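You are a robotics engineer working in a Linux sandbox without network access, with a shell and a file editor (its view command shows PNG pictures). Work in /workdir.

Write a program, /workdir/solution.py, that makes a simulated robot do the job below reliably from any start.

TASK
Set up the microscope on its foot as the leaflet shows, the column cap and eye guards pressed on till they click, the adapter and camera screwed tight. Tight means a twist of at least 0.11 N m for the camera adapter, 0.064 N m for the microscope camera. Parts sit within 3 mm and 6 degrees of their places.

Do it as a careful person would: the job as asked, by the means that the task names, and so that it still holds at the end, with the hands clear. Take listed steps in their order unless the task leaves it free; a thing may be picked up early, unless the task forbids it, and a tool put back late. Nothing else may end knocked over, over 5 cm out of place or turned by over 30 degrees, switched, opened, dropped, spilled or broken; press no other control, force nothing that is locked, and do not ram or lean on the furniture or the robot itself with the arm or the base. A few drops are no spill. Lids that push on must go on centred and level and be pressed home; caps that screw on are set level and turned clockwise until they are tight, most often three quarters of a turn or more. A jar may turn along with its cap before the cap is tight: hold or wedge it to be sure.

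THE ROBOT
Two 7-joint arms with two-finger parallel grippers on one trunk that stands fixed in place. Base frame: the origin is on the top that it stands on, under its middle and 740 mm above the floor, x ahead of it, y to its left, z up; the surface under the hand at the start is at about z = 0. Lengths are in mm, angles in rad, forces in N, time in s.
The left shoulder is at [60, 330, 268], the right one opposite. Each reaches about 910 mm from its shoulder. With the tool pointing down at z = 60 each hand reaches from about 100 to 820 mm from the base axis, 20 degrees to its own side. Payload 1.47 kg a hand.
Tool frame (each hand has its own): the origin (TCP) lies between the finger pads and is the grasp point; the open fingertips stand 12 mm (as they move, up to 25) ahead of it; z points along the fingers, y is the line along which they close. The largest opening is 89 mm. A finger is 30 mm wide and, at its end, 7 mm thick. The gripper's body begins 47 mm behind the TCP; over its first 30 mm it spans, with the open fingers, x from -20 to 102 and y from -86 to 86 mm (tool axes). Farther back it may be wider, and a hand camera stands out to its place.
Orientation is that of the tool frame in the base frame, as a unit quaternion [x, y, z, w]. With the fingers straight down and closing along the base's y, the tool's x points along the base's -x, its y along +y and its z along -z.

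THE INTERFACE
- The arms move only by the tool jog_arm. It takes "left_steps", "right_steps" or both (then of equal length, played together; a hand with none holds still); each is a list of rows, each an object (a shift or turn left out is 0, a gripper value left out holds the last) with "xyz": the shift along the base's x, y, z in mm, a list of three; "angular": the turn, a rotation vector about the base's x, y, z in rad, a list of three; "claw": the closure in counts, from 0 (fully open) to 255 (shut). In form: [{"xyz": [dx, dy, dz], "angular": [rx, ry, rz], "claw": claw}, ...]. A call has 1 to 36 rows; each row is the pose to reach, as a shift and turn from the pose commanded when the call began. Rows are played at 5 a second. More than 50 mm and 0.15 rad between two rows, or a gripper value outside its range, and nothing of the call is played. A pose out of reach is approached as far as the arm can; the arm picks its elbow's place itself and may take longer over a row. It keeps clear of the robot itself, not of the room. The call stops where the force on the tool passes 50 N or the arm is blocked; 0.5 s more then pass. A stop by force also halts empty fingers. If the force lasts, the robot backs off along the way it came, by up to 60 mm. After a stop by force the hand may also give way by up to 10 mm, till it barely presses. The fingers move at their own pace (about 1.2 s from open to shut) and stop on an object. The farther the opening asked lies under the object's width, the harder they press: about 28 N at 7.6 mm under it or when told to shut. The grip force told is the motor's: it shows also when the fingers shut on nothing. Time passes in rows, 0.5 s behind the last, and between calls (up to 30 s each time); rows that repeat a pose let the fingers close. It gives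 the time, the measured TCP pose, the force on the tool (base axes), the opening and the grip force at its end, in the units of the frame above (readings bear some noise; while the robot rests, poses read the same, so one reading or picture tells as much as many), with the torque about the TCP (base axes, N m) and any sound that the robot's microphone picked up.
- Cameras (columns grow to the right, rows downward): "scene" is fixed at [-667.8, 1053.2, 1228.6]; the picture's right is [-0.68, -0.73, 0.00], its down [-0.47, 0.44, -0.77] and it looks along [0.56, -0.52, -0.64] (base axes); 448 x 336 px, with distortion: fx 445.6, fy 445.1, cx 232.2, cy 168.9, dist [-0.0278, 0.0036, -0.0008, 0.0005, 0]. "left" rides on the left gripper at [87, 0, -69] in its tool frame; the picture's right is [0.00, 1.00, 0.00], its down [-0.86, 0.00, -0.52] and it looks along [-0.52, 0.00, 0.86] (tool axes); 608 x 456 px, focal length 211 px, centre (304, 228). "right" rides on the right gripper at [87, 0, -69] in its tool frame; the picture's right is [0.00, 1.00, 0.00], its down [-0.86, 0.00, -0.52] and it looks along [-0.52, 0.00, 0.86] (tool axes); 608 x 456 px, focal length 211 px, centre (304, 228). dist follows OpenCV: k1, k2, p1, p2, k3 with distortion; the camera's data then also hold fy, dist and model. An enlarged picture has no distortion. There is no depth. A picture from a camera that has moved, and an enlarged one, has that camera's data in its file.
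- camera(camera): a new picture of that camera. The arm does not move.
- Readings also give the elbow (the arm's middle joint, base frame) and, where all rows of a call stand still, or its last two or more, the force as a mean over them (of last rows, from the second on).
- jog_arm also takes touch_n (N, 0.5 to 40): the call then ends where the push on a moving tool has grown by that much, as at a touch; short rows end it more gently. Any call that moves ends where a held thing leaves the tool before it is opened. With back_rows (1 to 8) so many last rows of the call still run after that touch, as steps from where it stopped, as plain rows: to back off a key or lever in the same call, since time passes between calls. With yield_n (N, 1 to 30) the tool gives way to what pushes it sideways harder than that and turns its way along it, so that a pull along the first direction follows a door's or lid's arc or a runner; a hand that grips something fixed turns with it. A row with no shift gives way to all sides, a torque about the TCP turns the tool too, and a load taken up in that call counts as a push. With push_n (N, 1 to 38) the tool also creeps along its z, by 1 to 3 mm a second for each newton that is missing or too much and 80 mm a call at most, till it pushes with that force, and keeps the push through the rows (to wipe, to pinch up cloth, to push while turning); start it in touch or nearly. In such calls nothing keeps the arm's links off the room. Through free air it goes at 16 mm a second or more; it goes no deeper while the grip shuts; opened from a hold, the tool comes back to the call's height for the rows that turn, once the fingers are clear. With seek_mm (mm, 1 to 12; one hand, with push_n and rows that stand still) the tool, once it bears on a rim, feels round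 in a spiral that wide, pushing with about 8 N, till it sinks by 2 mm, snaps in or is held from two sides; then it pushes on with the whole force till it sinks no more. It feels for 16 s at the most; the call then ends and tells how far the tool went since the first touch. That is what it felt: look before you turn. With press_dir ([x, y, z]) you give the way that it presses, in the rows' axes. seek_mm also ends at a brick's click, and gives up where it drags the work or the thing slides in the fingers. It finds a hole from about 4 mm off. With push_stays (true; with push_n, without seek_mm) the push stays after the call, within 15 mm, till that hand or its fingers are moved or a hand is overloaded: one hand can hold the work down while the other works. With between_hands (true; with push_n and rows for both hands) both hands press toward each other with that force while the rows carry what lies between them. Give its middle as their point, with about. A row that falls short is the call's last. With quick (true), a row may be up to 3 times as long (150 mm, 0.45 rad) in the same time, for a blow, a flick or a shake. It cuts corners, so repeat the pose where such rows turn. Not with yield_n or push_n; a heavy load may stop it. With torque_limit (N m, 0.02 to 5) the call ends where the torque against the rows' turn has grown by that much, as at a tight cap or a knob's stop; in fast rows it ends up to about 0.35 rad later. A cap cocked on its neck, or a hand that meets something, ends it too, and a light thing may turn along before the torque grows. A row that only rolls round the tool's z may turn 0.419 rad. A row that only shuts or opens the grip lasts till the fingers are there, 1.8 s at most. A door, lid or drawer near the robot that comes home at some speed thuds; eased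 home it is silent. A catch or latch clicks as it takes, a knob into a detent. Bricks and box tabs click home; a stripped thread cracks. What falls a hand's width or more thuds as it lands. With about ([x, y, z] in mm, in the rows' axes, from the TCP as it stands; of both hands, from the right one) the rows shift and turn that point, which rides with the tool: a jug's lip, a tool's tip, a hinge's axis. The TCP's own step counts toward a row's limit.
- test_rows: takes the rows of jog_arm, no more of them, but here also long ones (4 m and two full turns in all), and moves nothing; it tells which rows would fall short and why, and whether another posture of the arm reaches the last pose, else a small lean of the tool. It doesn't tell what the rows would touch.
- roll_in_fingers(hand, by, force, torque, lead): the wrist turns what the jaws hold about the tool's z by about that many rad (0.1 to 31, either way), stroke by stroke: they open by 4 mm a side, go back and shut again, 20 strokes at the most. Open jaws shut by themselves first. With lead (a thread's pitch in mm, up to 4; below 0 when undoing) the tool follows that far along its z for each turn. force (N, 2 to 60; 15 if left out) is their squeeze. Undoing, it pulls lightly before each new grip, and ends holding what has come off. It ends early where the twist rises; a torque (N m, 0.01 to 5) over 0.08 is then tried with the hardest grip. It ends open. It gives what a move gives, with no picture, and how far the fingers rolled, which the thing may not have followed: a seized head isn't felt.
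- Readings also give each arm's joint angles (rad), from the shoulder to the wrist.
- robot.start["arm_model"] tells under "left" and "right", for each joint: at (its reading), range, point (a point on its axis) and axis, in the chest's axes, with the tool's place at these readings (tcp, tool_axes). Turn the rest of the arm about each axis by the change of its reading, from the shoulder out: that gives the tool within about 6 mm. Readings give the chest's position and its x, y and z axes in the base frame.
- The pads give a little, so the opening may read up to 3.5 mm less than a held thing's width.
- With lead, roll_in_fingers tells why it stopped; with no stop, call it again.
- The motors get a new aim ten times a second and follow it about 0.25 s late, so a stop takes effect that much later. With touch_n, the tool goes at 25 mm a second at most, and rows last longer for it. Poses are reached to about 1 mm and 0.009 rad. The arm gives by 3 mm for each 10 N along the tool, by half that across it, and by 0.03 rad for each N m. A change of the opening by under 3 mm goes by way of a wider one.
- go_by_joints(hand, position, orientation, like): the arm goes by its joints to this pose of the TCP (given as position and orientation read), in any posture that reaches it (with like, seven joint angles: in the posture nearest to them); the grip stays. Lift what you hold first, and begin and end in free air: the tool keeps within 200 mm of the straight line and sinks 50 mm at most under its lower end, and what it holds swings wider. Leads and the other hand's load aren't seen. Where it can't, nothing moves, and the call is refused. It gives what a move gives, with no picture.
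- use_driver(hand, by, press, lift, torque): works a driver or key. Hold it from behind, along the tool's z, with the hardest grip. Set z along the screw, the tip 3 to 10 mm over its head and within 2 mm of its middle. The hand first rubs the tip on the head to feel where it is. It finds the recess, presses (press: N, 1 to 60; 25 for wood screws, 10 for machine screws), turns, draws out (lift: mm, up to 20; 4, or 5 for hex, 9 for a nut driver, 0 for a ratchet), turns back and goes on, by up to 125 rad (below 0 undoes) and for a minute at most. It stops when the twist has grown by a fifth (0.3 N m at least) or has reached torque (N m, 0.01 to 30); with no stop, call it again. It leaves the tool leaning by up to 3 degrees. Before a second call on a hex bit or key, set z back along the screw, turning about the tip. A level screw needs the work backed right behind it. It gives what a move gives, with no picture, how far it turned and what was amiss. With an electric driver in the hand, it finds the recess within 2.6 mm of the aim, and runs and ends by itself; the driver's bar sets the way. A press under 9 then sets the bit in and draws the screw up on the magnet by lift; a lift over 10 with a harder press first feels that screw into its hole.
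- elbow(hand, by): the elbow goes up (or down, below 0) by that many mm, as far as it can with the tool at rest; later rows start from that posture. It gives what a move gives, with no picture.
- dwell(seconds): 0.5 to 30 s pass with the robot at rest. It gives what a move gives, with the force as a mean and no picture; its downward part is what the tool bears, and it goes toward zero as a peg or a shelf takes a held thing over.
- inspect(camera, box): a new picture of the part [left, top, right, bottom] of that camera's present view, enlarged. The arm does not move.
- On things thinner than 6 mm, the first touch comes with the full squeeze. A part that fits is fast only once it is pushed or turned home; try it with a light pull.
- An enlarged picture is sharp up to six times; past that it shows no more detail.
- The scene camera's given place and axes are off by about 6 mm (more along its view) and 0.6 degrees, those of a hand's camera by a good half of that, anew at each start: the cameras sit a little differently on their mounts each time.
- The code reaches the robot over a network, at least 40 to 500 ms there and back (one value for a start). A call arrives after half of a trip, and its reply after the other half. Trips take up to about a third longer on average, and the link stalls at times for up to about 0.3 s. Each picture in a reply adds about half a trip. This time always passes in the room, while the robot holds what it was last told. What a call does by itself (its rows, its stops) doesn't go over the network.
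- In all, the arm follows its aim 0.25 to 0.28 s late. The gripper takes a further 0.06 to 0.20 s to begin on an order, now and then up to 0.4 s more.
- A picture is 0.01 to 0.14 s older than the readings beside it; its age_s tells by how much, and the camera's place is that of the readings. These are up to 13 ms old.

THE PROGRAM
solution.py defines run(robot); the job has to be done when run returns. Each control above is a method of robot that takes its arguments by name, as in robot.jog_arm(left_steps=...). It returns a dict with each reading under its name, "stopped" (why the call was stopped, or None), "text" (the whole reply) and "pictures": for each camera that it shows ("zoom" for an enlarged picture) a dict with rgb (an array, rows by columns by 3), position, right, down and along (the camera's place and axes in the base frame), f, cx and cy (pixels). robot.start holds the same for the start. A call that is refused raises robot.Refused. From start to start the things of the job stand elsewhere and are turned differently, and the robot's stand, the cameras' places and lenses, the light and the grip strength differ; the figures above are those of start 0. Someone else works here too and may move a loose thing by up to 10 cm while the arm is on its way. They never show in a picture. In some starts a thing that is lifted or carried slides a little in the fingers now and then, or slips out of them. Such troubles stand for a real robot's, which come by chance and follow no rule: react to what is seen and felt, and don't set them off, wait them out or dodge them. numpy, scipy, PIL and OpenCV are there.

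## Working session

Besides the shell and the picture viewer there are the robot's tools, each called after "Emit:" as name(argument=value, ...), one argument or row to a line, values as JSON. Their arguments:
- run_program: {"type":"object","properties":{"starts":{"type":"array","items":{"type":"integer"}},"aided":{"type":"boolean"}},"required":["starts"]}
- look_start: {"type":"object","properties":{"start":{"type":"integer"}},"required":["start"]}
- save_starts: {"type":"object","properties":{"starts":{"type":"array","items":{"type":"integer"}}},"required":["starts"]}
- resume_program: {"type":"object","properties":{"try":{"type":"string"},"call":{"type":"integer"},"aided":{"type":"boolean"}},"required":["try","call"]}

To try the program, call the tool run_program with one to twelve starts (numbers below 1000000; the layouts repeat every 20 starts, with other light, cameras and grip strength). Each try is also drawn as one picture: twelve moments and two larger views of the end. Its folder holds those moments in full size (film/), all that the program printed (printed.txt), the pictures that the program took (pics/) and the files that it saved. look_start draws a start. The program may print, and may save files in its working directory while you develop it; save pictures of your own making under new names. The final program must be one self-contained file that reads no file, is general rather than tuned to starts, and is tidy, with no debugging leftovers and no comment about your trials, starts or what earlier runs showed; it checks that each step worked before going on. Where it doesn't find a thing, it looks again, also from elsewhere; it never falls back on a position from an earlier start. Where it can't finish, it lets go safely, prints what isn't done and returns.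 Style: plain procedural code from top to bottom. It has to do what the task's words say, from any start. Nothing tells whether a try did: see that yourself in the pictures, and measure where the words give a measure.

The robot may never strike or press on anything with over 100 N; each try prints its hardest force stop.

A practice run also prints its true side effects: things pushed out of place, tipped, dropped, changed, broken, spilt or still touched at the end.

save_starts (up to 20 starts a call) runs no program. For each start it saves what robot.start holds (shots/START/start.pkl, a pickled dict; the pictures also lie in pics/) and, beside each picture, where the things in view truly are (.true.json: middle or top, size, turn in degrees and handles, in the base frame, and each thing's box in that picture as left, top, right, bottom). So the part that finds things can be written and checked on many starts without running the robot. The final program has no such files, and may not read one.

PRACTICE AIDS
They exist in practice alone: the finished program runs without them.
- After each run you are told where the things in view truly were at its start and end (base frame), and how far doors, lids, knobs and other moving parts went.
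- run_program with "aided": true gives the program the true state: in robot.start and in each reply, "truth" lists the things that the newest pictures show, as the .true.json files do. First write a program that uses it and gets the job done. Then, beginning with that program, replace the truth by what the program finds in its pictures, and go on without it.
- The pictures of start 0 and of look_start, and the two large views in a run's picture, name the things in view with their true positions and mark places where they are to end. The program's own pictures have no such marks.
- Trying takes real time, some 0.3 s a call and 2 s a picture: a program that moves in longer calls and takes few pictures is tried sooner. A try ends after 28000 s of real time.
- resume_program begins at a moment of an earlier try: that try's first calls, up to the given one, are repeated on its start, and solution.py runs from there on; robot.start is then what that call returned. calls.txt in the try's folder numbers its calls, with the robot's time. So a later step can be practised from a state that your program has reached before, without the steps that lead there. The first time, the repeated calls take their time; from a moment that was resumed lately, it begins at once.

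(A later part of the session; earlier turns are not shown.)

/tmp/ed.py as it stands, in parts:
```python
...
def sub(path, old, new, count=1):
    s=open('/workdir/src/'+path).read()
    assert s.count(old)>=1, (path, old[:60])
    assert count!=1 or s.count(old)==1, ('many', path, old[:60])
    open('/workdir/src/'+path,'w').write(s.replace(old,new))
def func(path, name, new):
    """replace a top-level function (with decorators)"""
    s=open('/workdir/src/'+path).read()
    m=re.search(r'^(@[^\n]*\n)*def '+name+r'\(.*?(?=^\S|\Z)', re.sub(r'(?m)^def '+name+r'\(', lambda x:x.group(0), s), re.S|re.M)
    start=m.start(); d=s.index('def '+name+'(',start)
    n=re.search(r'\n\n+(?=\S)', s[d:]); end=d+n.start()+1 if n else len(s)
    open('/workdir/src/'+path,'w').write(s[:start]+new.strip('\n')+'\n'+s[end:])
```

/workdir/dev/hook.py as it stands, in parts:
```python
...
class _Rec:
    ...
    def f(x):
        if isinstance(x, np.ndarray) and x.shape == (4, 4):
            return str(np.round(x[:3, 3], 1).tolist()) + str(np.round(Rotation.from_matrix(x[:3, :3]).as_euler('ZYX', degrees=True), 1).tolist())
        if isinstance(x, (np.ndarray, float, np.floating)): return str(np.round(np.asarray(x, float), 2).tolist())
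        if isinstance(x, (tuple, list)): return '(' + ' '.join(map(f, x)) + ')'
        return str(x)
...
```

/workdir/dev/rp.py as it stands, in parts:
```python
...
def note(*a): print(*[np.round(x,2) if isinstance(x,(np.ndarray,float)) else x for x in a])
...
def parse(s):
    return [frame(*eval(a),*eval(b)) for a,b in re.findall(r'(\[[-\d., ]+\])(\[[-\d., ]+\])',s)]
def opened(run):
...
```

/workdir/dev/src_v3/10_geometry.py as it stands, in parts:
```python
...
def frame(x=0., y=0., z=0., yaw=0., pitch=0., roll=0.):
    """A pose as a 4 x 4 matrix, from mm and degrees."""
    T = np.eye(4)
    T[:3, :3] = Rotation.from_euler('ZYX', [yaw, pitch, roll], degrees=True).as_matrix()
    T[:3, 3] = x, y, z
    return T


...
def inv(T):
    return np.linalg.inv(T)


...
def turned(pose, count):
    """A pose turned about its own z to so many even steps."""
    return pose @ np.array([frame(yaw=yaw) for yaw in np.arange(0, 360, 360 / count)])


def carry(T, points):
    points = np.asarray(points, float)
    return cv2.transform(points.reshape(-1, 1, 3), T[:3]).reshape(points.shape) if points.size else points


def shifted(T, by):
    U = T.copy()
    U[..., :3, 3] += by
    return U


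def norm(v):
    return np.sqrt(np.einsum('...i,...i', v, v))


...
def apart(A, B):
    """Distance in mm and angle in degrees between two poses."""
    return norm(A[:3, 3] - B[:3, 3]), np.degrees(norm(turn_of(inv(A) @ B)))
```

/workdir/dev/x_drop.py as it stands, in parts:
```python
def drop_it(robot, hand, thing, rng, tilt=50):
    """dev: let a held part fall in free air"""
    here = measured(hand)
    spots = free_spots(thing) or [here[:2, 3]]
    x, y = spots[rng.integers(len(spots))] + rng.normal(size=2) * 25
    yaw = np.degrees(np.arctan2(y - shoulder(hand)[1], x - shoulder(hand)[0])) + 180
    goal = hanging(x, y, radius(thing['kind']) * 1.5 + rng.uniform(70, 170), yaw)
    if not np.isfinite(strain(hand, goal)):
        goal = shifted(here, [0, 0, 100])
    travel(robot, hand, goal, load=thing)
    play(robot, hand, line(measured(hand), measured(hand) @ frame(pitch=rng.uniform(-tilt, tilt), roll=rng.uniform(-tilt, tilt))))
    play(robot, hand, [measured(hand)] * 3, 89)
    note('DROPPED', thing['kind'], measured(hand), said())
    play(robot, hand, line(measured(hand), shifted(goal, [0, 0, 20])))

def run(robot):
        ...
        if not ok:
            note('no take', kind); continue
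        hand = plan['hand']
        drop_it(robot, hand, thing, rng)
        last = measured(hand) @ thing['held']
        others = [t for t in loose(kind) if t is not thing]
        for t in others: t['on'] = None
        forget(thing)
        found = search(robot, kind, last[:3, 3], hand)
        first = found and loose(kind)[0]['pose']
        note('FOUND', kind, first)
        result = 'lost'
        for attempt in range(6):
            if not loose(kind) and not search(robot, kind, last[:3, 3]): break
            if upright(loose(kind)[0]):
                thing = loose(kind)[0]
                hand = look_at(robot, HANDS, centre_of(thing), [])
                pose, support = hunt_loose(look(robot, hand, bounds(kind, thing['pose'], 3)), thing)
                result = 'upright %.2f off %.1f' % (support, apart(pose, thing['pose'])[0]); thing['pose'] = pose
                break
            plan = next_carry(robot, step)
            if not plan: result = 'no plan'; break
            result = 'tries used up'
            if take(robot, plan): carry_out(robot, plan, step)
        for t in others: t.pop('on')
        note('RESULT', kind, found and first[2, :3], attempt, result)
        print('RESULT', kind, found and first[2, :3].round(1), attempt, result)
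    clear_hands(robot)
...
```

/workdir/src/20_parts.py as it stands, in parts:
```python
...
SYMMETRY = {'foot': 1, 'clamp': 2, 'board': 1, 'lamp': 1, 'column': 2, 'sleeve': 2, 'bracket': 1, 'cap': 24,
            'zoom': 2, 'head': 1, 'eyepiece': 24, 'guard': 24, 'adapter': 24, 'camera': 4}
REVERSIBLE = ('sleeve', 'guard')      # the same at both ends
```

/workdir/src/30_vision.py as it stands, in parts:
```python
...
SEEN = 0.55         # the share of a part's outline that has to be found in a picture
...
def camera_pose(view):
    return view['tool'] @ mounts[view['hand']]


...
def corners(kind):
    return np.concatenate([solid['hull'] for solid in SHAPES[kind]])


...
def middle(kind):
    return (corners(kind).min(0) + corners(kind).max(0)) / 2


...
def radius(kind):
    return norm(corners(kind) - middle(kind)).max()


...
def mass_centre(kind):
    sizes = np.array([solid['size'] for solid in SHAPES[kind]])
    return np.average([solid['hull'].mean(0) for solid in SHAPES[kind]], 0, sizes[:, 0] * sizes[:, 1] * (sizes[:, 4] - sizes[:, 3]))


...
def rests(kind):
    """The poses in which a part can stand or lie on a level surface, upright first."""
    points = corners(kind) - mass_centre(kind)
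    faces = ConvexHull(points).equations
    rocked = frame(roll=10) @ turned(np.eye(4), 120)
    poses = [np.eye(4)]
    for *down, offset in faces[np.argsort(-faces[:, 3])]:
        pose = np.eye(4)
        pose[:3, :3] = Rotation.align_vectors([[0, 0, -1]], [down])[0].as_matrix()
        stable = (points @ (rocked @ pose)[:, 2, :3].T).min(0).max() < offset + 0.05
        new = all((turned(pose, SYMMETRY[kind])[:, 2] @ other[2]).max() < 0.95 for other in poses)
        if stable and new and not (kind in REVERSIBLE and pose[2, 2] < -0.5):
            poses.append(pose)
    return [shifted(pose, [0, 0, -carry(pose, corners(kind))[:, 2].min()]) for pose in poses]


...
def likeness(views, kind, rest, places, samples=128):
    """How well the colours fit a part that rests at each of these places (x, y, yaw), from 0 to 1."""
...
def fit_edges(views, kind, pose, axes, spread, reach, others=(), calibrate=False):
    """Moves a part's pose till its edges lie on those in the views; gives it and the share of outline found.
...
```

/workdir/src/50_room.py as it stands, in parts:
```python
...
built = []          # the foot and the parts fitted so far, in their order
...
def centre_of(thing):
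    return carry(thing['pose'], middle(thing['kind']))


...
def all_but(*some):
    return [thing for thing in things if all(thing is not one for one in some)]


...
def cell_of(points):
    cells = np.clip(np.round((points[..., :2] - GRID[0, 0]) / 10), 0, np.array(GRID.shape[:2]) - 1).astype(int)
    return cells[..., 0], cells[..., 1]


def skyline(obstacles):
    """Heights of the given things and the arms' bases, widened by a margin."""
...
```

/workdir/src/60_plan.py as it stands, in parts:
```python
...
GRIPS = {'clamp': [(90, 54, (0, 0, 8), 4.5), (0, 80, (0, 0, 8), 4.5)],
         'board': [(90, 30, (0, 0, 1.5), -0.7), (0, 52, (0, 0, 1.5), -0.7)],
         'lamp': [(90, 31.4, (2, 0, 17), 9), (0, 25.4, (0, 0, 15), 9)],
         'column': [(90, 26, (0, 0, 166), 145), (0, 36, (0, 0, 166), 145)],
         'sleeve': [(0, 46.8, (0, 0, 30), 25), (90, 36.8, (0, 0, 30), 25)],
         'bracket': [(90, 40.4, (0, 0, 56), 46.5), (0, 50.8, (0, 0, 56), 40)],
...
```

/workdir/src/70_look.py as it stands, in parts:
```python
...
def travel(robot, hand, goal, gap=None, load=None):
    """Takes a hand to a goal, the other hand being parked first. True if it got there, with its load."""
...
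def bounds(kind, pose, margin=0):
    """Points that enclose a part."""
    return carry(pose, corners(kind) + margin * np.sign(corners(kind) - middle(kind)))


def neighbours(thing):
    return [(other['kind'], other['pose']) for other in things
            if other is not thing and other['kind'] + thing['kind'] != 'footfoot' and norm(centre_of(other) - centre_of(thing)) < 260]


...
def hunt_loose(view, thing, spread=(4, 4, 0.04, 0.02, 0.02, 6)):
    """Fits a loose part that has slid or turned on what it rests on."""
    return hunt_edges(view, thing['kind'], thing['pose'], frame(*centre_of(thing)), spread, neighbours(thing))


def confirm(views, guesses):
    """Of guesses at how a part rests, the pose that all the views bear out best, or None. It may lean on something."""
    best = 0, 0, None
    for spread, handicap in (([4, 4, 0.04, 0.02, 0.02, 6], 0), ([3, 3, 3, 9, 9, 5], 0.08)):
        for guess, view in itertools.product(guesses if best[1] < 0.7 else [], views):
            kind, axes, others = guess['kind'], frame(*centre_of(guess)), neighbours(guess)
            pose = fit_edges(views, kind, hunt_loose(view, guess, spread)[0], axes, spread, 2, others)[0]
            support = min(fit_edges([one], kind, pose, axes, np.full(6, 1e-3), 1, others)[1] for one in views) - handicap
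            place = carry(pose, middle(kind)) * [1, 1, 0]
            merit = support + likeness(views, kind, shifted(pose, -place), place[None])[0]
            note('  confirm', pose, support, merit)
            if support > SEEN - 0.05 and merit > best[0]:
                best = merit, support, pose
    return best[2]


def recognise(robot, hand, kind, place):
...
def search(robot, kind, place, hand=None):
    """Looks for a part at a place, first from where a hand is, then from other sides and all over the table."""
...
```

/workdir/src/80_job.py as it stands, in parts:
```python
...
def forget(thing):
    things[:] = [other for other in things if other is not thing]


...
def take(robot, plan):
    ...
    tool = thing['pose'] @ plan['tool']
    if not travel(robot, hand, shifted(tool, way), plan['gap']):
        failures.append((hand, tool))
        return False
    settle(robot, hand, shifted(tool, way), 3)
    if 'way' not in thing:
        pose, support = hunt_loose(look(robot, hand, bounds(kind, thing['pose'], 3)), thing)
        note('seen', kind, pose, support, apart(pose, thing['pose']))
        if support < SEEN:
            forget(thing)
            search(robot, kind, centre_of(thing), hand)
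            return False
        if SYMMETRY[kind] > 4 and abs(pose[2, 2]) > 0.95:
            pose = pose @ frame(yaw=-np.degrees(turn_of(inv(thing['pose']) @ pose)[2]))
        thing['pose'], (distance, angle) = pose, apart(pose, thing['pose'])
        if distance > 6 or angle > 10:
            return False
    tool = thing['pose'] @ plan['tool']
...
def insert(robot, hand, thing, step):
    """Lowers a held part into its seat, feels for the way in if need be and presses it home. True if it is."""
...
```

View /workdir/v/a.png

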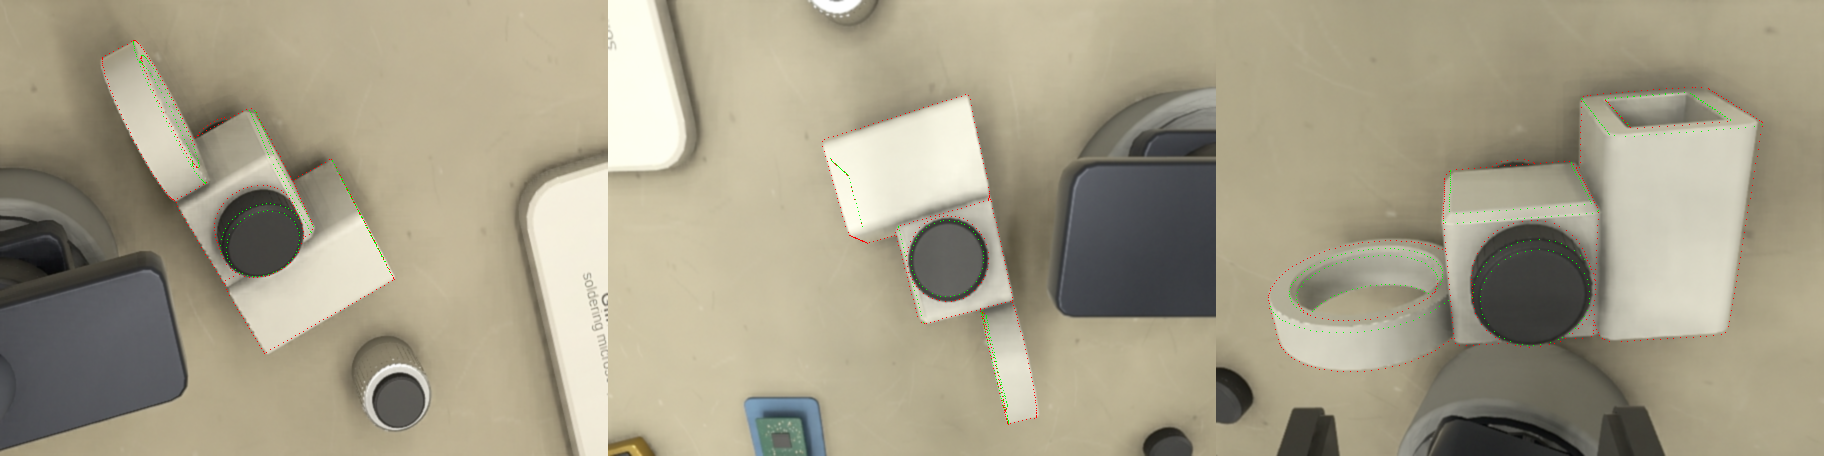

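```bash
cd /workdir && grep -E "^13(0[0-9]|1[0-5]) " runs/023_start65/log.txt | cut -c1-330
```

```text
1301 t2978 gripped [0.49, 0.31, -0.15] 31.6 27.4 [0.1, -0.4, 0.3]
1303 t2982 travel left [178.6, -213.1, 147.8][-77.7, 0.0, 180.0] False None [16.26, 10.98, 35.66] [0.77, 0.36, 0.63, 1.78, -0.24, 1.07, 0.18]
1305 t2986 untangled left [239.6, 619.7, 399.8][90.0, -0.2, 180.0] [-0.98, -0.43, -0.02, 1.97, -0.01, 1.61, 0.57]
1307 t2996 travel left [178.6, -213.1, 147.8][-77.7, 0.0, 180.0] False None [-0.04, 0.08, 160.86] [0.54, 0.46, 1.08, 1.46, -0.41, 1.47, 0.26]
1309 t2998 DROPPED lamp [190.1, -209.4, 303.1][-76.8, 0.0, 180.0] the right upper arm leant on something, up to 15 N | heard: thud
1312 t3000 recognise lamp (([181.1, -215.5, -0.0][102.5, -0.0, -0.0] 1.68) ([183.4, -225.8, 17.4][100.2, -76.5, -179.0] 0.97) ([178.7, -204.6, 12.3][-76.1, 75.9, 1.0] 0.92) ([185.3, -226.1, 12.2][116.0, 75.9, 1.0] 0.88) ([186.5, -229.5, 19.5][21.8, -0.3, -101.2] 0.87) ([174.0, -209.4, 17.3][-29.4, -76.5, -179.0] 0.87) ([184.1, -
1313 t3010 elbow left [0.86, 0.29, 0.53, 1.56, -0.1, 1.28, 0.04] [122.3, 216.4, 532.8]
```

```bash
cd /workdir && grep -h "LOST" runs/021_start*/log.txt runs/019_start*/log.txt | cut -c1-75 | head -30; echo; for s in 64 65 66 67; do awk '/ confirm /{m=$NF; if($1!=c){if(c)print best; best=""; bm=0; c=$1} if(m>bm){bm=m;best=$0}} END{print best}' runs/023_start$s/log.txt | awk '{print $1, $(NF-1), $NF}' | tr '\n' ';' | cut -c1-900; echo; grep FOUND runs/023_start$s/log.txt | cut -d' ' -f1,4 | tr '\n' ';'; echo; done
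```

```text
311 t706 LOST [281.2, -159.6, 283.3][179.1, -1.5, 10.3] 0.2 heard: thud | s
462 t1076 LOST [82.0, -122.6, 32.0][167.9, -0.0, 0.0] 0.0 stopped in row 1 
104 t254 LOST [312.7, 19.2, 80.9][-90.8, 0.5, 0.1] 0.0 stopped in row 6 (le
211 t599 LOST [464.7, -300.7, 177.8][-82.3, 0.1, 0.0] 0.1 stopped in row 7 
109 t304 LOST [487.1, -168.2, 76.9][-45.9, -0.5, 0.3] 0.1 stopped in row 7 
314 t980 LOST [354.3, 48.9, 44.1][-96.6, 0.2, 0.0] 29.8 
76 t194 LOST [301.9, -92.2, 67.9][-75.0, -0.3, -0.1] 0.1 stopped in row 8 (
410 t1036 LOST [374.9, -322.4, 309.6][-14.9, -2.8, 19.8] 0.0 stopped in row
73 t198 LOST [356.7, 246.6, 79.9][-90.0, 0.2, -0.1] 0.1 stopped in row 10 (
61 t195 LOST [348.5, -136.5, 66.4][-93.5, 0.4, -0.4] 0.1 stopped in row 1 (
302 t622 LOST [389.0, -690.3, 76.3][6.5, -1.2, -1.0] 0.0 stopped in row 3 (

75 0.69 1.47;136 0.85 1.74;163 0.59 1.41;239 0.58 1.43;300 0.58 1.49;

75 column;136 guard;163 zoom;239 camera;300 clamp;
82 0.09 0.65;95 0.1 0.77;101 0.1 0.7;114 0.35 0.79;128 0.13 0.64;147 0.11 0.61;156 0.13 0.69;169 0.22 0.99;173 0.14 0.92;184 0.08 0.79;205 0.23 0.99;209 0.2 0.95;223 0.07 0.85;227 0.14 0.83;255 0.03 0.63;271 0.22 1.03;275 0.1 0.88;314 0.0 0.34;327 0.19 0.78;339 0.0 0.44;353 0.0 0.58;360 0.12 0.73;377 0.33 0.8;390 0.18 0.78;395 0.08 0.72;408 0.18 0.69;422 0.21 0.76;436 0.14 0.95;440 0.17 0.94;465 0.14 0.92;469 0.19 0.98;482 0.07 0.84;486 0.21 0.96;514 0.06 0.73;530 0.19 0.91;534 0.17 0.94;548 0.0 0.41;576 0.0 0.35;589 0.17 0.8;623 0.74 1.56;670 0.37 0.88;701 0.24 0.82;714 0.0 0.5;753 0.5 1.07;786 0.42 1.03;790 0.02 0.46;802 0.1 0.48;814 0.04 0.52;818 0.15 0.64;840 0.17 0.8;844 0.12 0.67;857 0.41 0.63;882 0.0 0.45;895 0.31 0.72;939 0.23 0.85;965 0.19 0.6;969 0.2 0.81;1019 0.29 0.77;1047 0.2 0.63;1051 0.07 0.62;1098 0.22 0.6;1133 0.21 0.8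;1137 0.1 0.7;1150 0.16 0.82;1154 0.15 0.75;1167 0.38

339 guard;753 eyepiece;1246 clamp;1331 lamp;
78 0.0 0.9;90 0.85 1.69;113 0.71 1.63;140 0.47 1.14;153 0.54 1.2;182 0.52 1.33;257 0.51 1.35;272 0.47 1.36;283 0.45 1.33;295 0.33 1.09;316 0.45 1.29;365 0.15 0.74;377 0.19 0.88;407 0.25 0.78;412 0.26 0.82;474 0.28 0.8;478 0.26 0.79;494 0.25 0.81;498 0.3 0.85;510 0.49 1.34;523 0.41 1.24;535 0.42 1.26;548 0.29 1.03;603 0.09 0.64;615 0.21 0.76;647 0.13 0.75;669 0.29 0.74;684 0.26 0.82;688 0.2 0.81;703 0.04 0.39;722 0.3 0.77;727 0.26 0.81;

113 clamp;153 cap;182 column;257 bracket;
77 0.82 1.59;103 0.2 0.87;115 0.84 1.66;143 0.17 0.6;155 0.27 0.97;159 0.35 0.85;169 0.76 1.51;233 0.59 1.37;259 0.74 1.58;

77 zoom;115 guard;169 adapter;233 clamp;259 bracket;
```

```bash
cd /workdir/dev && cat > a.py <<'EOF'
from rp import *
import collections
for run in ('023_start64','023_start66','023_start67','023_start65'):
    C,L,view=opened(run); del C
    groups=collections.defaultdict(list); rec=[]
    for l in L:
        if ' recognise ' in l: rec.append((int(l.split()[0]),l.split()[3],parse(l)[0]))
        if ' confirm ' in l: groups[int(l.split()[0])].append((float(l.split()[-1]),float(l.split()[-2]),parse(l)[0]))
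    for call,G in groups.items():
        m,s,T=max(G,key=lambda g:g[0])
        if m<1.0: continue
        c0,kind,_=min([r for r in rec if r[0]<call][-3:],key=lambda r:norm(carry(r[2],middle(r[1]))-carry(G[0][2],middle(r[1]))))
        V=[view(c0),view(call)]; ax=frame(*carry(T,middle(kind)))
        out=[]
        for sp,re_ in ((np.full(6,1e-3),1),([.3,.3,.3,.1,.1,.1],1.2),([1,1,1,.3,.3,.3],1.5)):
            F=[fit_edges([v],kind,T,ax,sp,re_) for v in V]; out.append(' '.join('%.2f'%f[1] for f in F)+' d%.1f'%apart(F[0][0]@ax@inv(T)@T@inv(ax)@inv(T)@T@frame(*middle(kind)),F[1][0]@frame(*middle(kind)))[0])
        print(run[-2:],call,kind,s,m,'low %.1f'%carry(T,corners(kind))[:,2].min(),[v['hand'][0]+'%.0f'%norm(camera_pose(v)[:3,3]-ax[:3,3]) for v in V],' | '.join(o.split(' d')[0] for o in out),flush=True)
EOF
python a.py
```

```text
64 75 column 0.69 1.47 low -7.3 ['l422', 'l283'] 0.74 0.87 | 0.76 0.88 | 0.77 0.90
64 136 guard 0.85 1.74 low 0.0 ['l222', 'r289'] 0.82 0.82 | 0.95 0.92 | 0.95 0.92
64 163 zoom 0.59 1.41 low 0.0 ['l278', 'l260'] 0.59 0.63 | 0.60 0.67 | 0.57 0.68
64 239 camera 0.58 1.43 low -0.1 ['r568', 'l274'] 0.68 0.59 | 0.85 0.60 | 0.88 0.63
64 300 clamp 0.58 1.49 low -0.8 ['r279', 'l290'] 0.78 0.63 | 0.83 0.67 | 0.83 0.68
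66 90 guard 0.85 1.69 low 0.1 ['r294', 'r317'] 0.84 0.67 | 0.92 0.92 | 0.91 0.91
66 113 clamp 0.71 1.63 low -0.1 ['r262', 'l286'] 0.83 0.64 | 0.87 0.81 | 0.87 0.82
66 140 cap 0.47 1.14 low -0.1 ['l285', 'l317'] 0.88 0.19 | 0.93 0.19 | 0.93 0.18
66 153 cap 0.54 1.2 low 0.1 ['l298', 'l315'] 0.89 0.14 | 0.93 0.18 | 0.94 0.14
66 182 column 0.52 1.33 low -0.1 ['l325', 'l276'] 0.57 0.52 | 0.59 0.51 | 0.70 0.54
66 257 bracket 0.51 1.35 low 1.0 ['r534', 'l251'] 0.63 0.60 | 0.71 0.62 | 0.72 0.62
66 272 bracket 0.47 1.36 low 0.1 ['l211', 'l251'] 0.68 0.55 | 0.68 0.55 | 0.67 0.54
66 283 bracket 0.45 1.33 low -0.2 ['l251', 'l252'] 0.52 0.69 | 0.54 0.69 | 0.53 0.69
66 295 bracket 0.33 1.09 low -0.0 ['l258', 'l256'] 0.34 0.33 | 0.35 0.33 | 0.37 0.35
66 316 bracket 0.45 1.29 low -0.1 ['l305', 'l252'] 0.71 0.49 | 0.71 0.53 | 0.71 0.53
66 510 bracket 0.49 1.34 low 0.5 ['l318', 'l252'] 0.69 0.56 | 0.71 0.58 | 0.71 0.59
66 523 bracket 0.41 1.24 low -0.6 ['l256', 'l254'] 0.43 0.67 | 0.53 0.69 | 0.54 0.69
66 535 bracket 0.42 1.26 low -0.9 ['l319', 'l255'] 0.54 0.54 | 0.58 0.57 | 0.66 0.57
66 548 bracket 0.29 1.03 low -0.0 ['l315', 'l258'] 0.29 0.31 | 0.30 0.32 | 0.30 0.33
67 77 zoom 0.82 1.59 low 0.0 ['l231', 'r240'] 0.75 0.72 | 0.89 0.86 | 0.88 0.86
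67 115 guard 0.84 1.66 low 0.0 ['r292', 'r306'] 0.82 0.65 | 0.90 0.77 | 0.91 0.77
67 169 adapter 0.76 1.51 low -0.1 ['l269', 'l278'] 0.72 0.64 | 0.83 0.78 | 0.84 0.84
67 233 clamp 0.59 1.37 low 0.0 ['l262', 'l287'] 0.54 0.52 | 0.67 0.76 | 0.72 0.76
67 259 bracket 0.74 1.58 low 0.0 ['l365', 'l262'] 0.62 0.68 | 0.77 0.78 | 0.77 0.79
65 271 guard 0.22 1.03 low -2.3 ['l415', 'l281'] 0.30 0.30 | 0.30 0.30 | 0.30 0.30
65 623 adapter 0.74 1.56 low -0.1 ['r302', 'r268'] 0.79 0.73 | 0.80 0.78 | 0.85 0.76
65 753 eyepiece 0.5 1.07 low -10.6 ['r276', 'r270'] 0.50 0.58 | 0.62 0.63 | 0.63 0.69
65 786 eyepiece 0.42 1.03 low 0.0 ['r268', 'r261'] 0.56 0.43 | 0.58 0.44 | 0.58 0.45
65 1233 clamp 0.47 1.19 low -7.3 ['r244', 'l294'] 0.66 0.56 | 0.68 0.58 | 0.68 0.64
65 1246 clamp 0.51 1.08 low -0.0 ['l327', 'l289'] 0.71 0.51 | 0.70 0.49 | 0.74 0.50
65 1320 lamp 0.49 1.35 low -0.2 ['l346', 'r252'] 0.53 0.56 | 0.76 0.70 | 0.85 0.78
65 1331 lamp 0.71 1.5 low 0.0 ['r256', 'r252'] 0.82 0.61 | 0.89 0.78 | 0.89 0.79
```

```bash
cd /workdir/dev && cat > a.py <<'EOF'
from rp import *
def rests2(kind,rock,tol,dot):
    points = corners(kind) - mass_centre(kind)
    faces = ConvexHull(points).equations
    rocked = frame(roll=rock) @ turned(np.eye(4), 120)
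    poses = [np.eye(4)]
    for *down, offset in faces[np.argsort(-faces[:, 3])]:
        pose = np.eye(4)
        pose[:3, :3] = Rotation.align_vectors([[0, 0, -1]], [down])[0].as_matrix()
        stable = (points @ (rocked @ pose)[:, 2, :3].T).min(0).max() < offset + tol
        new = all((turned(pose, SYMMETRY[kind])[:, 2] @ other[2]).max() < dot for other in poses)
        if stable and new and not (kind in REVERSIBLE and pose[2, 2] < -0.5):
            poses.append(pose)
    return poses
for kind in GRIPS:
    print(kind,len(rests(kind)),[len(rests2(kind,*a)) for a in ((10,.05,.975),(6,.05,.975),(5,.15,.975),(5,.3,.975))])
for kind in ('bracket','lamp','zoom'): print(kind,[p[2,:3].round(2).tolist() for p in rests2(kind,5,.15,.975)])
EOF
python a.py
```

```text
clamp 4 [4, 4, 4, 5]
board 2 [2, 4, 6, 8]
lamp 5 [5, 7, 12, 15]
column 3 [3, 5, 5, 6]
sleeve 3 [3, 3, 4, 4]
bracket 5 [5, 8, 10, 14]
cap 3 [3, 3, 3, 3]
zoom 7 [7, 7, 12, 15]
head 11 [13, 13, 13, 19]
eyepiece 3 [3, 3, 3, 3]
guard 2 [2, 2, 2, 2]
adapter 4 [4, 4, 4, 4]
camera 4 [4, 4, 7, 9]
bracket [[0.0, 0.0, 1.0], [-0.0, 0.41, -0.91], [1.0, 0.0, 0.0], [-1.0, 0.0, 0.0], [0.97, -0.24, -0.05], [-0.97, -0.26, -0.03], [-0.89, 0.0, -0.45], [0.9, -0.0, -0.44], [0.0, -1.0, 0.0], [0.38, -0.92, 0.0]]
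lamp [[0.0, 0.0, 1.0], [0.97, -0.0, -0.23], [-0.01, 0.98, -0.19], [0.01, -0.98, -0.19], [-0.97, 0.0, 0.24], [-0.5, -0.87, -0.0], [-0.5, 0.87, -0.0], [0.52, 0.77, -0.37], [0.52, -0.77, -0.38], [0.76, 0.55, -0.35], [-0.82, -0.55, 0.13], [-0.79, 0.6, 0.11]]
zoom [[0.0, 0.0, 1.0], [-0.0, 1.0, 0.0], [-0.79, -0.62, 0.0], [-0.79, 0.61, -0.0], [1.0, 0.0, 0.0], [0.94, -0.0, -0.33], [0.96, 0.21, -0.21], [-0.95, 0.27, -0.18], [0.85, -0.39, 0.36], [-0.92, -0.08, 0.39], [-0.0, 0.0, -1.0], [-0.43, 0.43, -0.8]]
```

```bash
cd /workdir && cat > /tmp/e1.py <<'EOF'
import sys; sys.path.insert(0,'/workdir/dev')
from ed import *
sub('30_vision.py','frame(roll=10) @ turned','frame(roll=6) @ turned')
sub('30_vision.py','other[2]).max() < 0.95 for','other[2]).max() < 0.975 for')
func('70_look.py','confirm','''
def confirm(views, guesses):
    """Of guesses at how a part rests, the pose that all the views bear out best, or None. It may lean on something."""
    best = 1.15, 0, None
    for spread, handicap in (([4, 4, 0.04, 0.02, 0.02, 6], 0), ([3, 3, 3, 9, 9, 5], 0.08)):
        for guess, view in itertools.product(guesses if best[1] < 0.72 else [], views):
            kind, axes, others = guess['kind'], frame(*centre_of(guess)), neighbours(guess)
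            pose = fit_edges(views, kind, hunt_loose(view, guess, spread)[0], axes, spread, 2, others)[0]
            support = min(fit_edges([one], kind, pose, axes, np.repeat([0.3, 0.1], 3), 1.2, others)[1] for one in views) - handicap
            place = carry(pose, middle(kind)) * [1, 1, 0]
            merit = support + likeness(views, kind, shifted(pose, -place), place[None])[0]
            note('  confirm', pose, support, merit)
            if support > 0.45 and merit > best[0] and bounds(kind, pose)[:, 2].min() > -2.5:
                best = merit, support, pose
    return best[2]
''')
sub('80_job.py','''        if support < SEEN:
            forget(thing)''','''        if support < (0.42 if norm(carry(pose, middle(kind)) - centre_of(thing)) < 2 else SEEN):
            forget(thing)''')
s=open('/workdir/dev/x_drop.py').read()
a=s.index('    spots = free_spots'); b=s.index('    travel(robot, hand, goal, load=thing)')
s=s[:a]+'''    goal = shifted(here, (centre_of(built[0]) - here[:3, 3]) * [1, 1, 0] * rng.uniform(0, 0.6))
    goal[2, 3] = max(here[2, 3], radius(thing['kind']) * 1.3 + 60) + rng.uniform(0, 90)
    while skyline(all_but(thing))[cell_of(goal[:3, 3] + np.array([[0, 0, 0], [90, 0, 0], [-90, 0, 0], [0, 90, 0], [0, -90, 0]]))].max() > goal[2, 3] - 60 - radius(thing['kind']):
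        goal[2, 3] += 20
'''+s[b:]
s=s.replace('tilt=50','tilt=35')
a=s.index("        found = search(robot, kind, last"); b=s.index("        for t in others: t.pop('on')")
body=s[a:b]
s=s[:a]+"        _t0[0] = _tm.process_time(); found = attempt = None\n        try:\n"+''.join('    '+l+'\n' for l in body.rstrip('\n').split('\n'))+"        except TimeoutError:\n            result = 'timeout'\n"+s[b:]
s+='''_t0 = [0]; _recognise = recognise
def recognise(*a):
    if _tm.process_time() - _t0[0] > 170: raise TimeoutError
    return _recognise(*a)
'''
open('/workdir/dev/x_drop.py','w').write(s)
EOF
python /tmp/e1.py; sed -i "s/^KINDS = .*/KINDS = ['board','lamp','sleeve','bracket','head','eyepiece','cap','guard','lamp','eyepiece','head','board']; COUNT = 6/" dev/x_drop.py; dev/mk.sh "" "" dev/x_drop.py
```

```text
(no output)
```

Emit:
run_program(
  starts=[68,69,70,71],
  aided=true,
)

```text
start 68: the program ran to its end; ended at 1233 s after 455 calls; force stops 0; side effects: none; picture: runs/024_start68/film.png
truly, at the start (base frame, mm): microscope foot middle [380.0, -237.0, 39.0], turned -79.0 degrees; board clamp middle [122.0, -176.0, 8.0], turned 30.0 degrees; practice board middle [272.0, 55.0, 14.0], turned -90.0 degrees; spot lamp middle [554.0, -47.0, 34.0], turned 32.0 degrees; spot lamp middle [418.0, 60.0, 34.0], turned -107.0 degrees; microscope column middle [361.0, 107.0, 97.0], turned -80.0 degrees; spacer sleeve middle [633.0, 6.0, 18.0], turned -27.0 degrees; focus bracket middle [397.0, -53.0, 32.0], turned -92.0 degrees; zoom body middle [278.0, -473.0, 48.0], turned -90.0 degrees; prism head middle [429.0, -430.0, 35.0], turned 71.0 degrees; microscope eyepiece middle [183.0, -579.0, 25.0], turned 104.0 degrees; microscope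 eyepiece middle [501.0, -552.0, 25.0], turned 70.0 degrees; column cap middle [254.0, 142.0, 7.0], turned -78.0 degrees; eye guard middle [495.0, -616.0, 7.0], turned 103.0 degrees; eye guard middle [213.0, -256.0, 7.0], turned 167.0 degrees; camera adapter middle [142.0, -263.0, 18.0], turned -106.0 degrees
truly, at the end (base frame, mm): microscope foot middle [380.0, -237.0, 39.0], turned -79.0 degrees; board clamp middle [122.0, -176.0, 8.0], turned 30.0 degrees; practice board middle [521.0, 178.0, 2.0], turned -30.0 degrees; spot lamp middle [554.0, -47.0, 34.0], turned 32.0 degrees; spot lamp middle [418.0, 60.0, 34.0], turned -107.0 degrees; microscope column middle [361.0, 107.0, 97.0], turned -80.0 degrees; spacer sleeve middle [633.0, 6.0, 18.0], turned -27.0 degrees; focus bracket middle [397.0, -52.0, 32.0], turned -93.0 degrees; zoom body middle [276.0, -474.0, 48.0], turned -94.0 degrees; prism head middle [118.0, -612.0, 42.0], turned 97.0 degrees; microscope eyepiece middle [141.0, 107.0, 25.0], turned 54.0 degrees; microscope eyepiece middle [201.0, -22.0, 25.0], turned 71.0 degrees; column cap middle [254.0, 142.0, 7.0], turned -78.0 degrees; eye guard middle [435.0, -552.0, 7.0], turned 143.0 degrees; eye guard middle [213.0, -256.0, 7.0], turned 167.0 degrees; camera adapter middle [142.0, -263.0, 18.0], turned -106.0 degrees
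RESULT guard [-0. -0.  1.] 0 upright 0.93 off 0.5
RESULT eyepiece [0.2 1.  0. ] 1 upright 0.87 off 2.6
RESULT board [-0. -0.  1.] 0 upright 0.90 off 0.2
RESULT eyepiece [0.2 1.  0. ] 1 upright 0.87 off 1.8
RESULT board [-0. -0. -1.] 1 upright 0.58 off 1.9
RESULT head [ 0.9 -0.4 -0. ] 5 tries used up

start 69: the program ran to its end; ended at 812 s after 264 calls; force stops 0; side effects: none; picture: runs/024_start69/film.png
truly, at the start (base frame, mm): microscope foot middle [392.0, 20.0, 39.0], turned -89.0 degrees; board clamp middle [182.0, 330.0, 8.0], turned 104.0 degrees; practice board middle [272.0, 305.0, 14.0], turned -90.0 degrees; spot lamp middle [415.0, 161.0, 34.0], turned 102.0 degrees; spot lamp middle [177.0, 121.0, 34.0], turned 56.0 degrees; microscope column middle [569.0, 28.0, 97.0], turned -166.0 degrees; spacer sleeve middle [555.0, 205.0, 18.0], turned 28.0 degrees; focus bracket middle [403.0, 251.0, 32.0], turned -91.0 degrees; zoom body middle [168.0, -204.0, 48.0], turned -12.0 degrees; prism head middle [313.0, -168.0, 35.0], turned 114.0 degrees; microscope eyepiece middle [449.0, -321.0, 25.0], turned 91.0 degrees; microscope eyepiece middle [315.0, -342.0, 25.0], turned 1.0 degrees; column cap middle [520.0, 359.0, 7.0], turned -47.0 degrees; eye guard middle [133.0, -25.0, 7.0], turned -176.0 degrees; eye guard middle [179.0, -283.0, 7.0], turned -88.0 degrees; camera adapter middle [433.0, -150.0, 18.0], turned -7.0 degrees
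truly, at the end (base frame, mm): microscope foot middle [392.0, 20.0, 39.0], turned -89.0 degrees; board clamp middle [182.0, 330.0, 8.0], turned 104.0 degrees; practice board middle [272.0, 305.0, 14.0], turned -90.0 degrees; spot lamp middle [252.0, 132.0, 20.0], turned 146.0 degrees; spot lamp middle [177.0, 121.0, 34.0], turned 56.0 degrees; microscope column middle [569.0, 28.0, 97.0], turned -166.0 degrees; spacer sleeve middle [555.0, 205.0, 18.0], turned 28.0 degrees; focus bracket middle [347.0, 144.0, 44.0], turned -153.0 degrees; zoom body middle [168.0, -204.0, 48.0], turned -12.0 degrees; prism head middle [313.0, -168.0, 35.0], turned 114.0 degrees; microscope eyepiece middle [449.0, -321.0, 25.0], turned 91.0 degrees; microscope eyepiece middle [354.0, -151.0, 25.0], turned 6.0 degrees; column cap middle [311.0, -323.0, 7.0], turned 96.0 degrees; eye guard middle [133.0, -25.0, 7.0], turned -176.0 degrees; eye guard middle [179.0, -283.0, 7.0], turned -88.0 degrees; camera adapter middle [433.0, -150.0, 18.0], turned -7.0 degrees
RESULT eyepiece [-0. -0.  1.] 0 upright 0.77 off 0.4
RESULT cap [-0. -0. -1.] 1 upright 0.94 off 3.2
RESULT bracket None None timeout
                                                                                                             ~~~~^^^^^^^^^^^^^
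  File "solution.py", line 1493, in take
    search(robot, kind, centre_of(thing), hand)
    ~~~~~~^^^^^^^^^^^^^^^^^^^^^^^^^^^^^^^^^^^^^
  File "solution.py", line 1401, in search
    pose = recognise(robot, hand, kind, point) if hand else None
           ~~~~~~~~~^^^^^^^^^^^^^^^^^^^^^^^^^^
  File "solution.py", line 1898, in recognise
    if _tm.process_time() - _t0[0] > 170: raise TimeoutError
                                          ^^^^^^^^^^^^^^^^^^
TimeoutError

start 70: the program ran to its end; ended at 1522 s after 507 calls; force stops 0; side effects: none; picture: runs/024_start70/film.png
truly, at the start (base frame, mm): microscope foot middle [293.0, 67.0, 39.0], turned -89.0 degrees; board clamp middle [476.0, 388.0, 8.0], turned 95.0 degrees; practice board middle [272.0, 305.0, 14.0], turned -90.0 degrees; spot lamp middle [449.0, 308.0, 34.0], turned 175.0 degrees; spot lamp middle [546.0, 255.0, 34.0], turned -32.0 degrees; microscope column middle [531.0, 502.0, 97.0], turned -62.0 degrees; spacer sleeve middle [567.0, 173.0, 18.0], turned -74.0 degrees; focus bracket middle [356.0, 210.0, 32.0], turned -89.0 degrees; zoom body middle [231.0, -137.0, 48.0], turned -177.0 degrees; prism head middle [465.0, -250.0, 35.0], turned 87.0 degrees; microscope eyepiece middle [435.0, -346.0, 25.0], turned 40.0 degrees; microscope eyepiece middle [319.0, -139.0, 25.0], turned 109.0 degrees; column cap middle [335.0, 445.0, 7.0], turned 66.0 degrees; eye guard middle [240.0, -261.0, 7.0], turned -143.0 degrees; eye guard middle [385.0, -135.0, 7.0], turned -89.0 degrees; camera adapter middle [141.0, -229.0, 18.0], turned -88.0 degrees
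truly, at the end (base frame, mm): microscope foot middle [293.0, 67.0, 39.0], turned -89.0 degrees; board clamp middle [476.0, 388.0, 8.0], turned 95.0 degrees; practice board middle [296.0, 162.0, 9.0], turned -179.0 degrees; spot lamp middle [449.0, 308.0, 34.0], turned 175.0 degrees; spot lamp middle [491.0, 91.0, 34.0], turned 1.0 degrees; microscope column middle [531.0, 502.0, 97.0], turned -62.0 degrees; spacer sleeve middle [493.0, 159.0, 18.0], turned -61.0 degrees; focus bracket middle [356.0, 210.0, 32.0], turned -89.0 degrees; zoom body middle [231.0, -137.0, 48.0], turned -177.0 degrees; prism head middle [83.0, -118.0, 28.0], turned -45.0 degrees; microscope eyepiece middle [435.0, -346.0, 25.0], turned 40.0 degrees; microscope eyepiece middle [468.0, -70.0, 25.0], turned -112.0 degrees; column cap middle [341.0, 405.0, 7.0], turned -101.0 degrees; eye guard middle [240.0, -261.0, 7.0], turned -143.0 degrees; eye guard middle [400.0, -131.0, 7.0], turned -87.0 degrees; camera adapter middle [141.0, -229.0, 18.0], turned -88.0 degrees
RESULT board [-0.   0.5  0.9] 0 upright 0.81 off 0.1
RESULT head [ 0.   0.6 -0.8] 5 tries used up
RESULT eyepiece [ 0.2  1.  -0. ] 2 upright 0.84 off 2.1
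RESULT cap [-0.  0.  1.] 0 upright 0.84 off 0.9
RESULT lamp [-0.   1.  -0.2] 1 upright 0.81 off 0.9
RESULT sleeve [0. 0. 1.] 0 upright 0.95 off 0.4

start 71: the program ran to its end; ended at 1489 s after 555 calls; force stops 0; side effects: ms eye1 on the floor; picture: runs/024_start71/film.png
truly, at the start (base frame, mm): microscope foot middle [263.0, -260.0, 39.0], turned 94.0 degrees; board clamp middle [138.0, -110.0, 8.0], turned 12.0 degrees; practice board middle [272.0, 5.0, 14.0], turned -90.0 degrees; spot lamp middle [428.0, 111.0, 34.0], turned -149.0 degrees; spot lamp middle [535.0, 9.0, 34.0], turned 167.0 degrees; microscope column middle [293.0, 121.0, 97.0], turned -81.0 degrees; spacer sleeve middle [479.0, -251.0, 18.0], turned 0.0 degrees; focus bracket middle [647.0, -109.0, 32.0], turned -169.0 degrees; zoom body middle [223.0, -418.0, 48.0], turned -20.0 degrees; prism head middle [364.0, -423.0, 35.0], turned -178.0 degrees; microscope eyepiece middle [223.0, -659.0, 25.0], turned 115.0 degrees; microscope eyepiece middle [443.0, -682.0, 25.0], turned 138.0 degrees; column cap middle [356.0, -86.0, 7.0], turned 79.0 degrees; eye guard middle [449.0, -522.0, 7.0], turned 118.0 degrees; eye guard middle [383.0, -683.0, 7.0], turned 93.0 degrees; camera adapter middle [406.0, -596.0, 18.0], turned 65.0 degrees
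truly, at the end (base frame, mm): microscope foot middle [263.0, -260.0, 39.0], turned 94.0 degrees; board clamp middle [138.0, -110.0, 8.0], turned 12.0 degrees; practice board middle [272.0, 5.0, 14.0], turned -90.0 degrees; spot lamp middle [537.0, 137.0, 34.0], turned 45.0 degrees; spot lamp middle [535.0, 9.0, 34.0], turned 167.0 degrees; microscope column middle [293.0, 121.0, 97.0], turned -81.0 degrees; spacer sleeve middle [462.0, -231.0, 18.0], turned -156.0 degrees; focus bracket middle [534.0, -134.0, 32.0], turned -159.0 degrees; zoom body middle [223.0, -418.0, 48.0], turned -20.0 degrees; prism head middle [139.0, 142.0, 35.0], turned 150.0 degrees; microscope eyepiece middle [223.0, -659.0, 25.0], turned 115.0 degrees; column cap middle [411.0, -40.0, 7.0], turned 64.0 degrees; eye guard middle [449.0, -522.0, 7.0], turned 118.0 degrees; eye guard middle [383.0, -683.0, 7.0], turned 93.0 degrees; camera adapter middle [406.0, -595.0, 18.0], turned 65.0 degrees; microscope camera middle [469.0, -335.0, 20.0], turned -114.0 degrees
RESULT cap [1.  0.2 0. ] 1 upright 0.94 off 1.2
RESULT head [ 0.  -0.2 -1. ] 3 upright 0.94 off 2.4
RESULT bracket [ 0. -0.  1.] 0 upright 0.79 off 1.0
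RESULT lamp [-1.   0.   0.2] 1 upright 0.89 off 3.9
RESULT eyepiece False 0 timeout
RESULT sleeve [-0.  0.  1.] 0 upright 0.93 off 0.1
```

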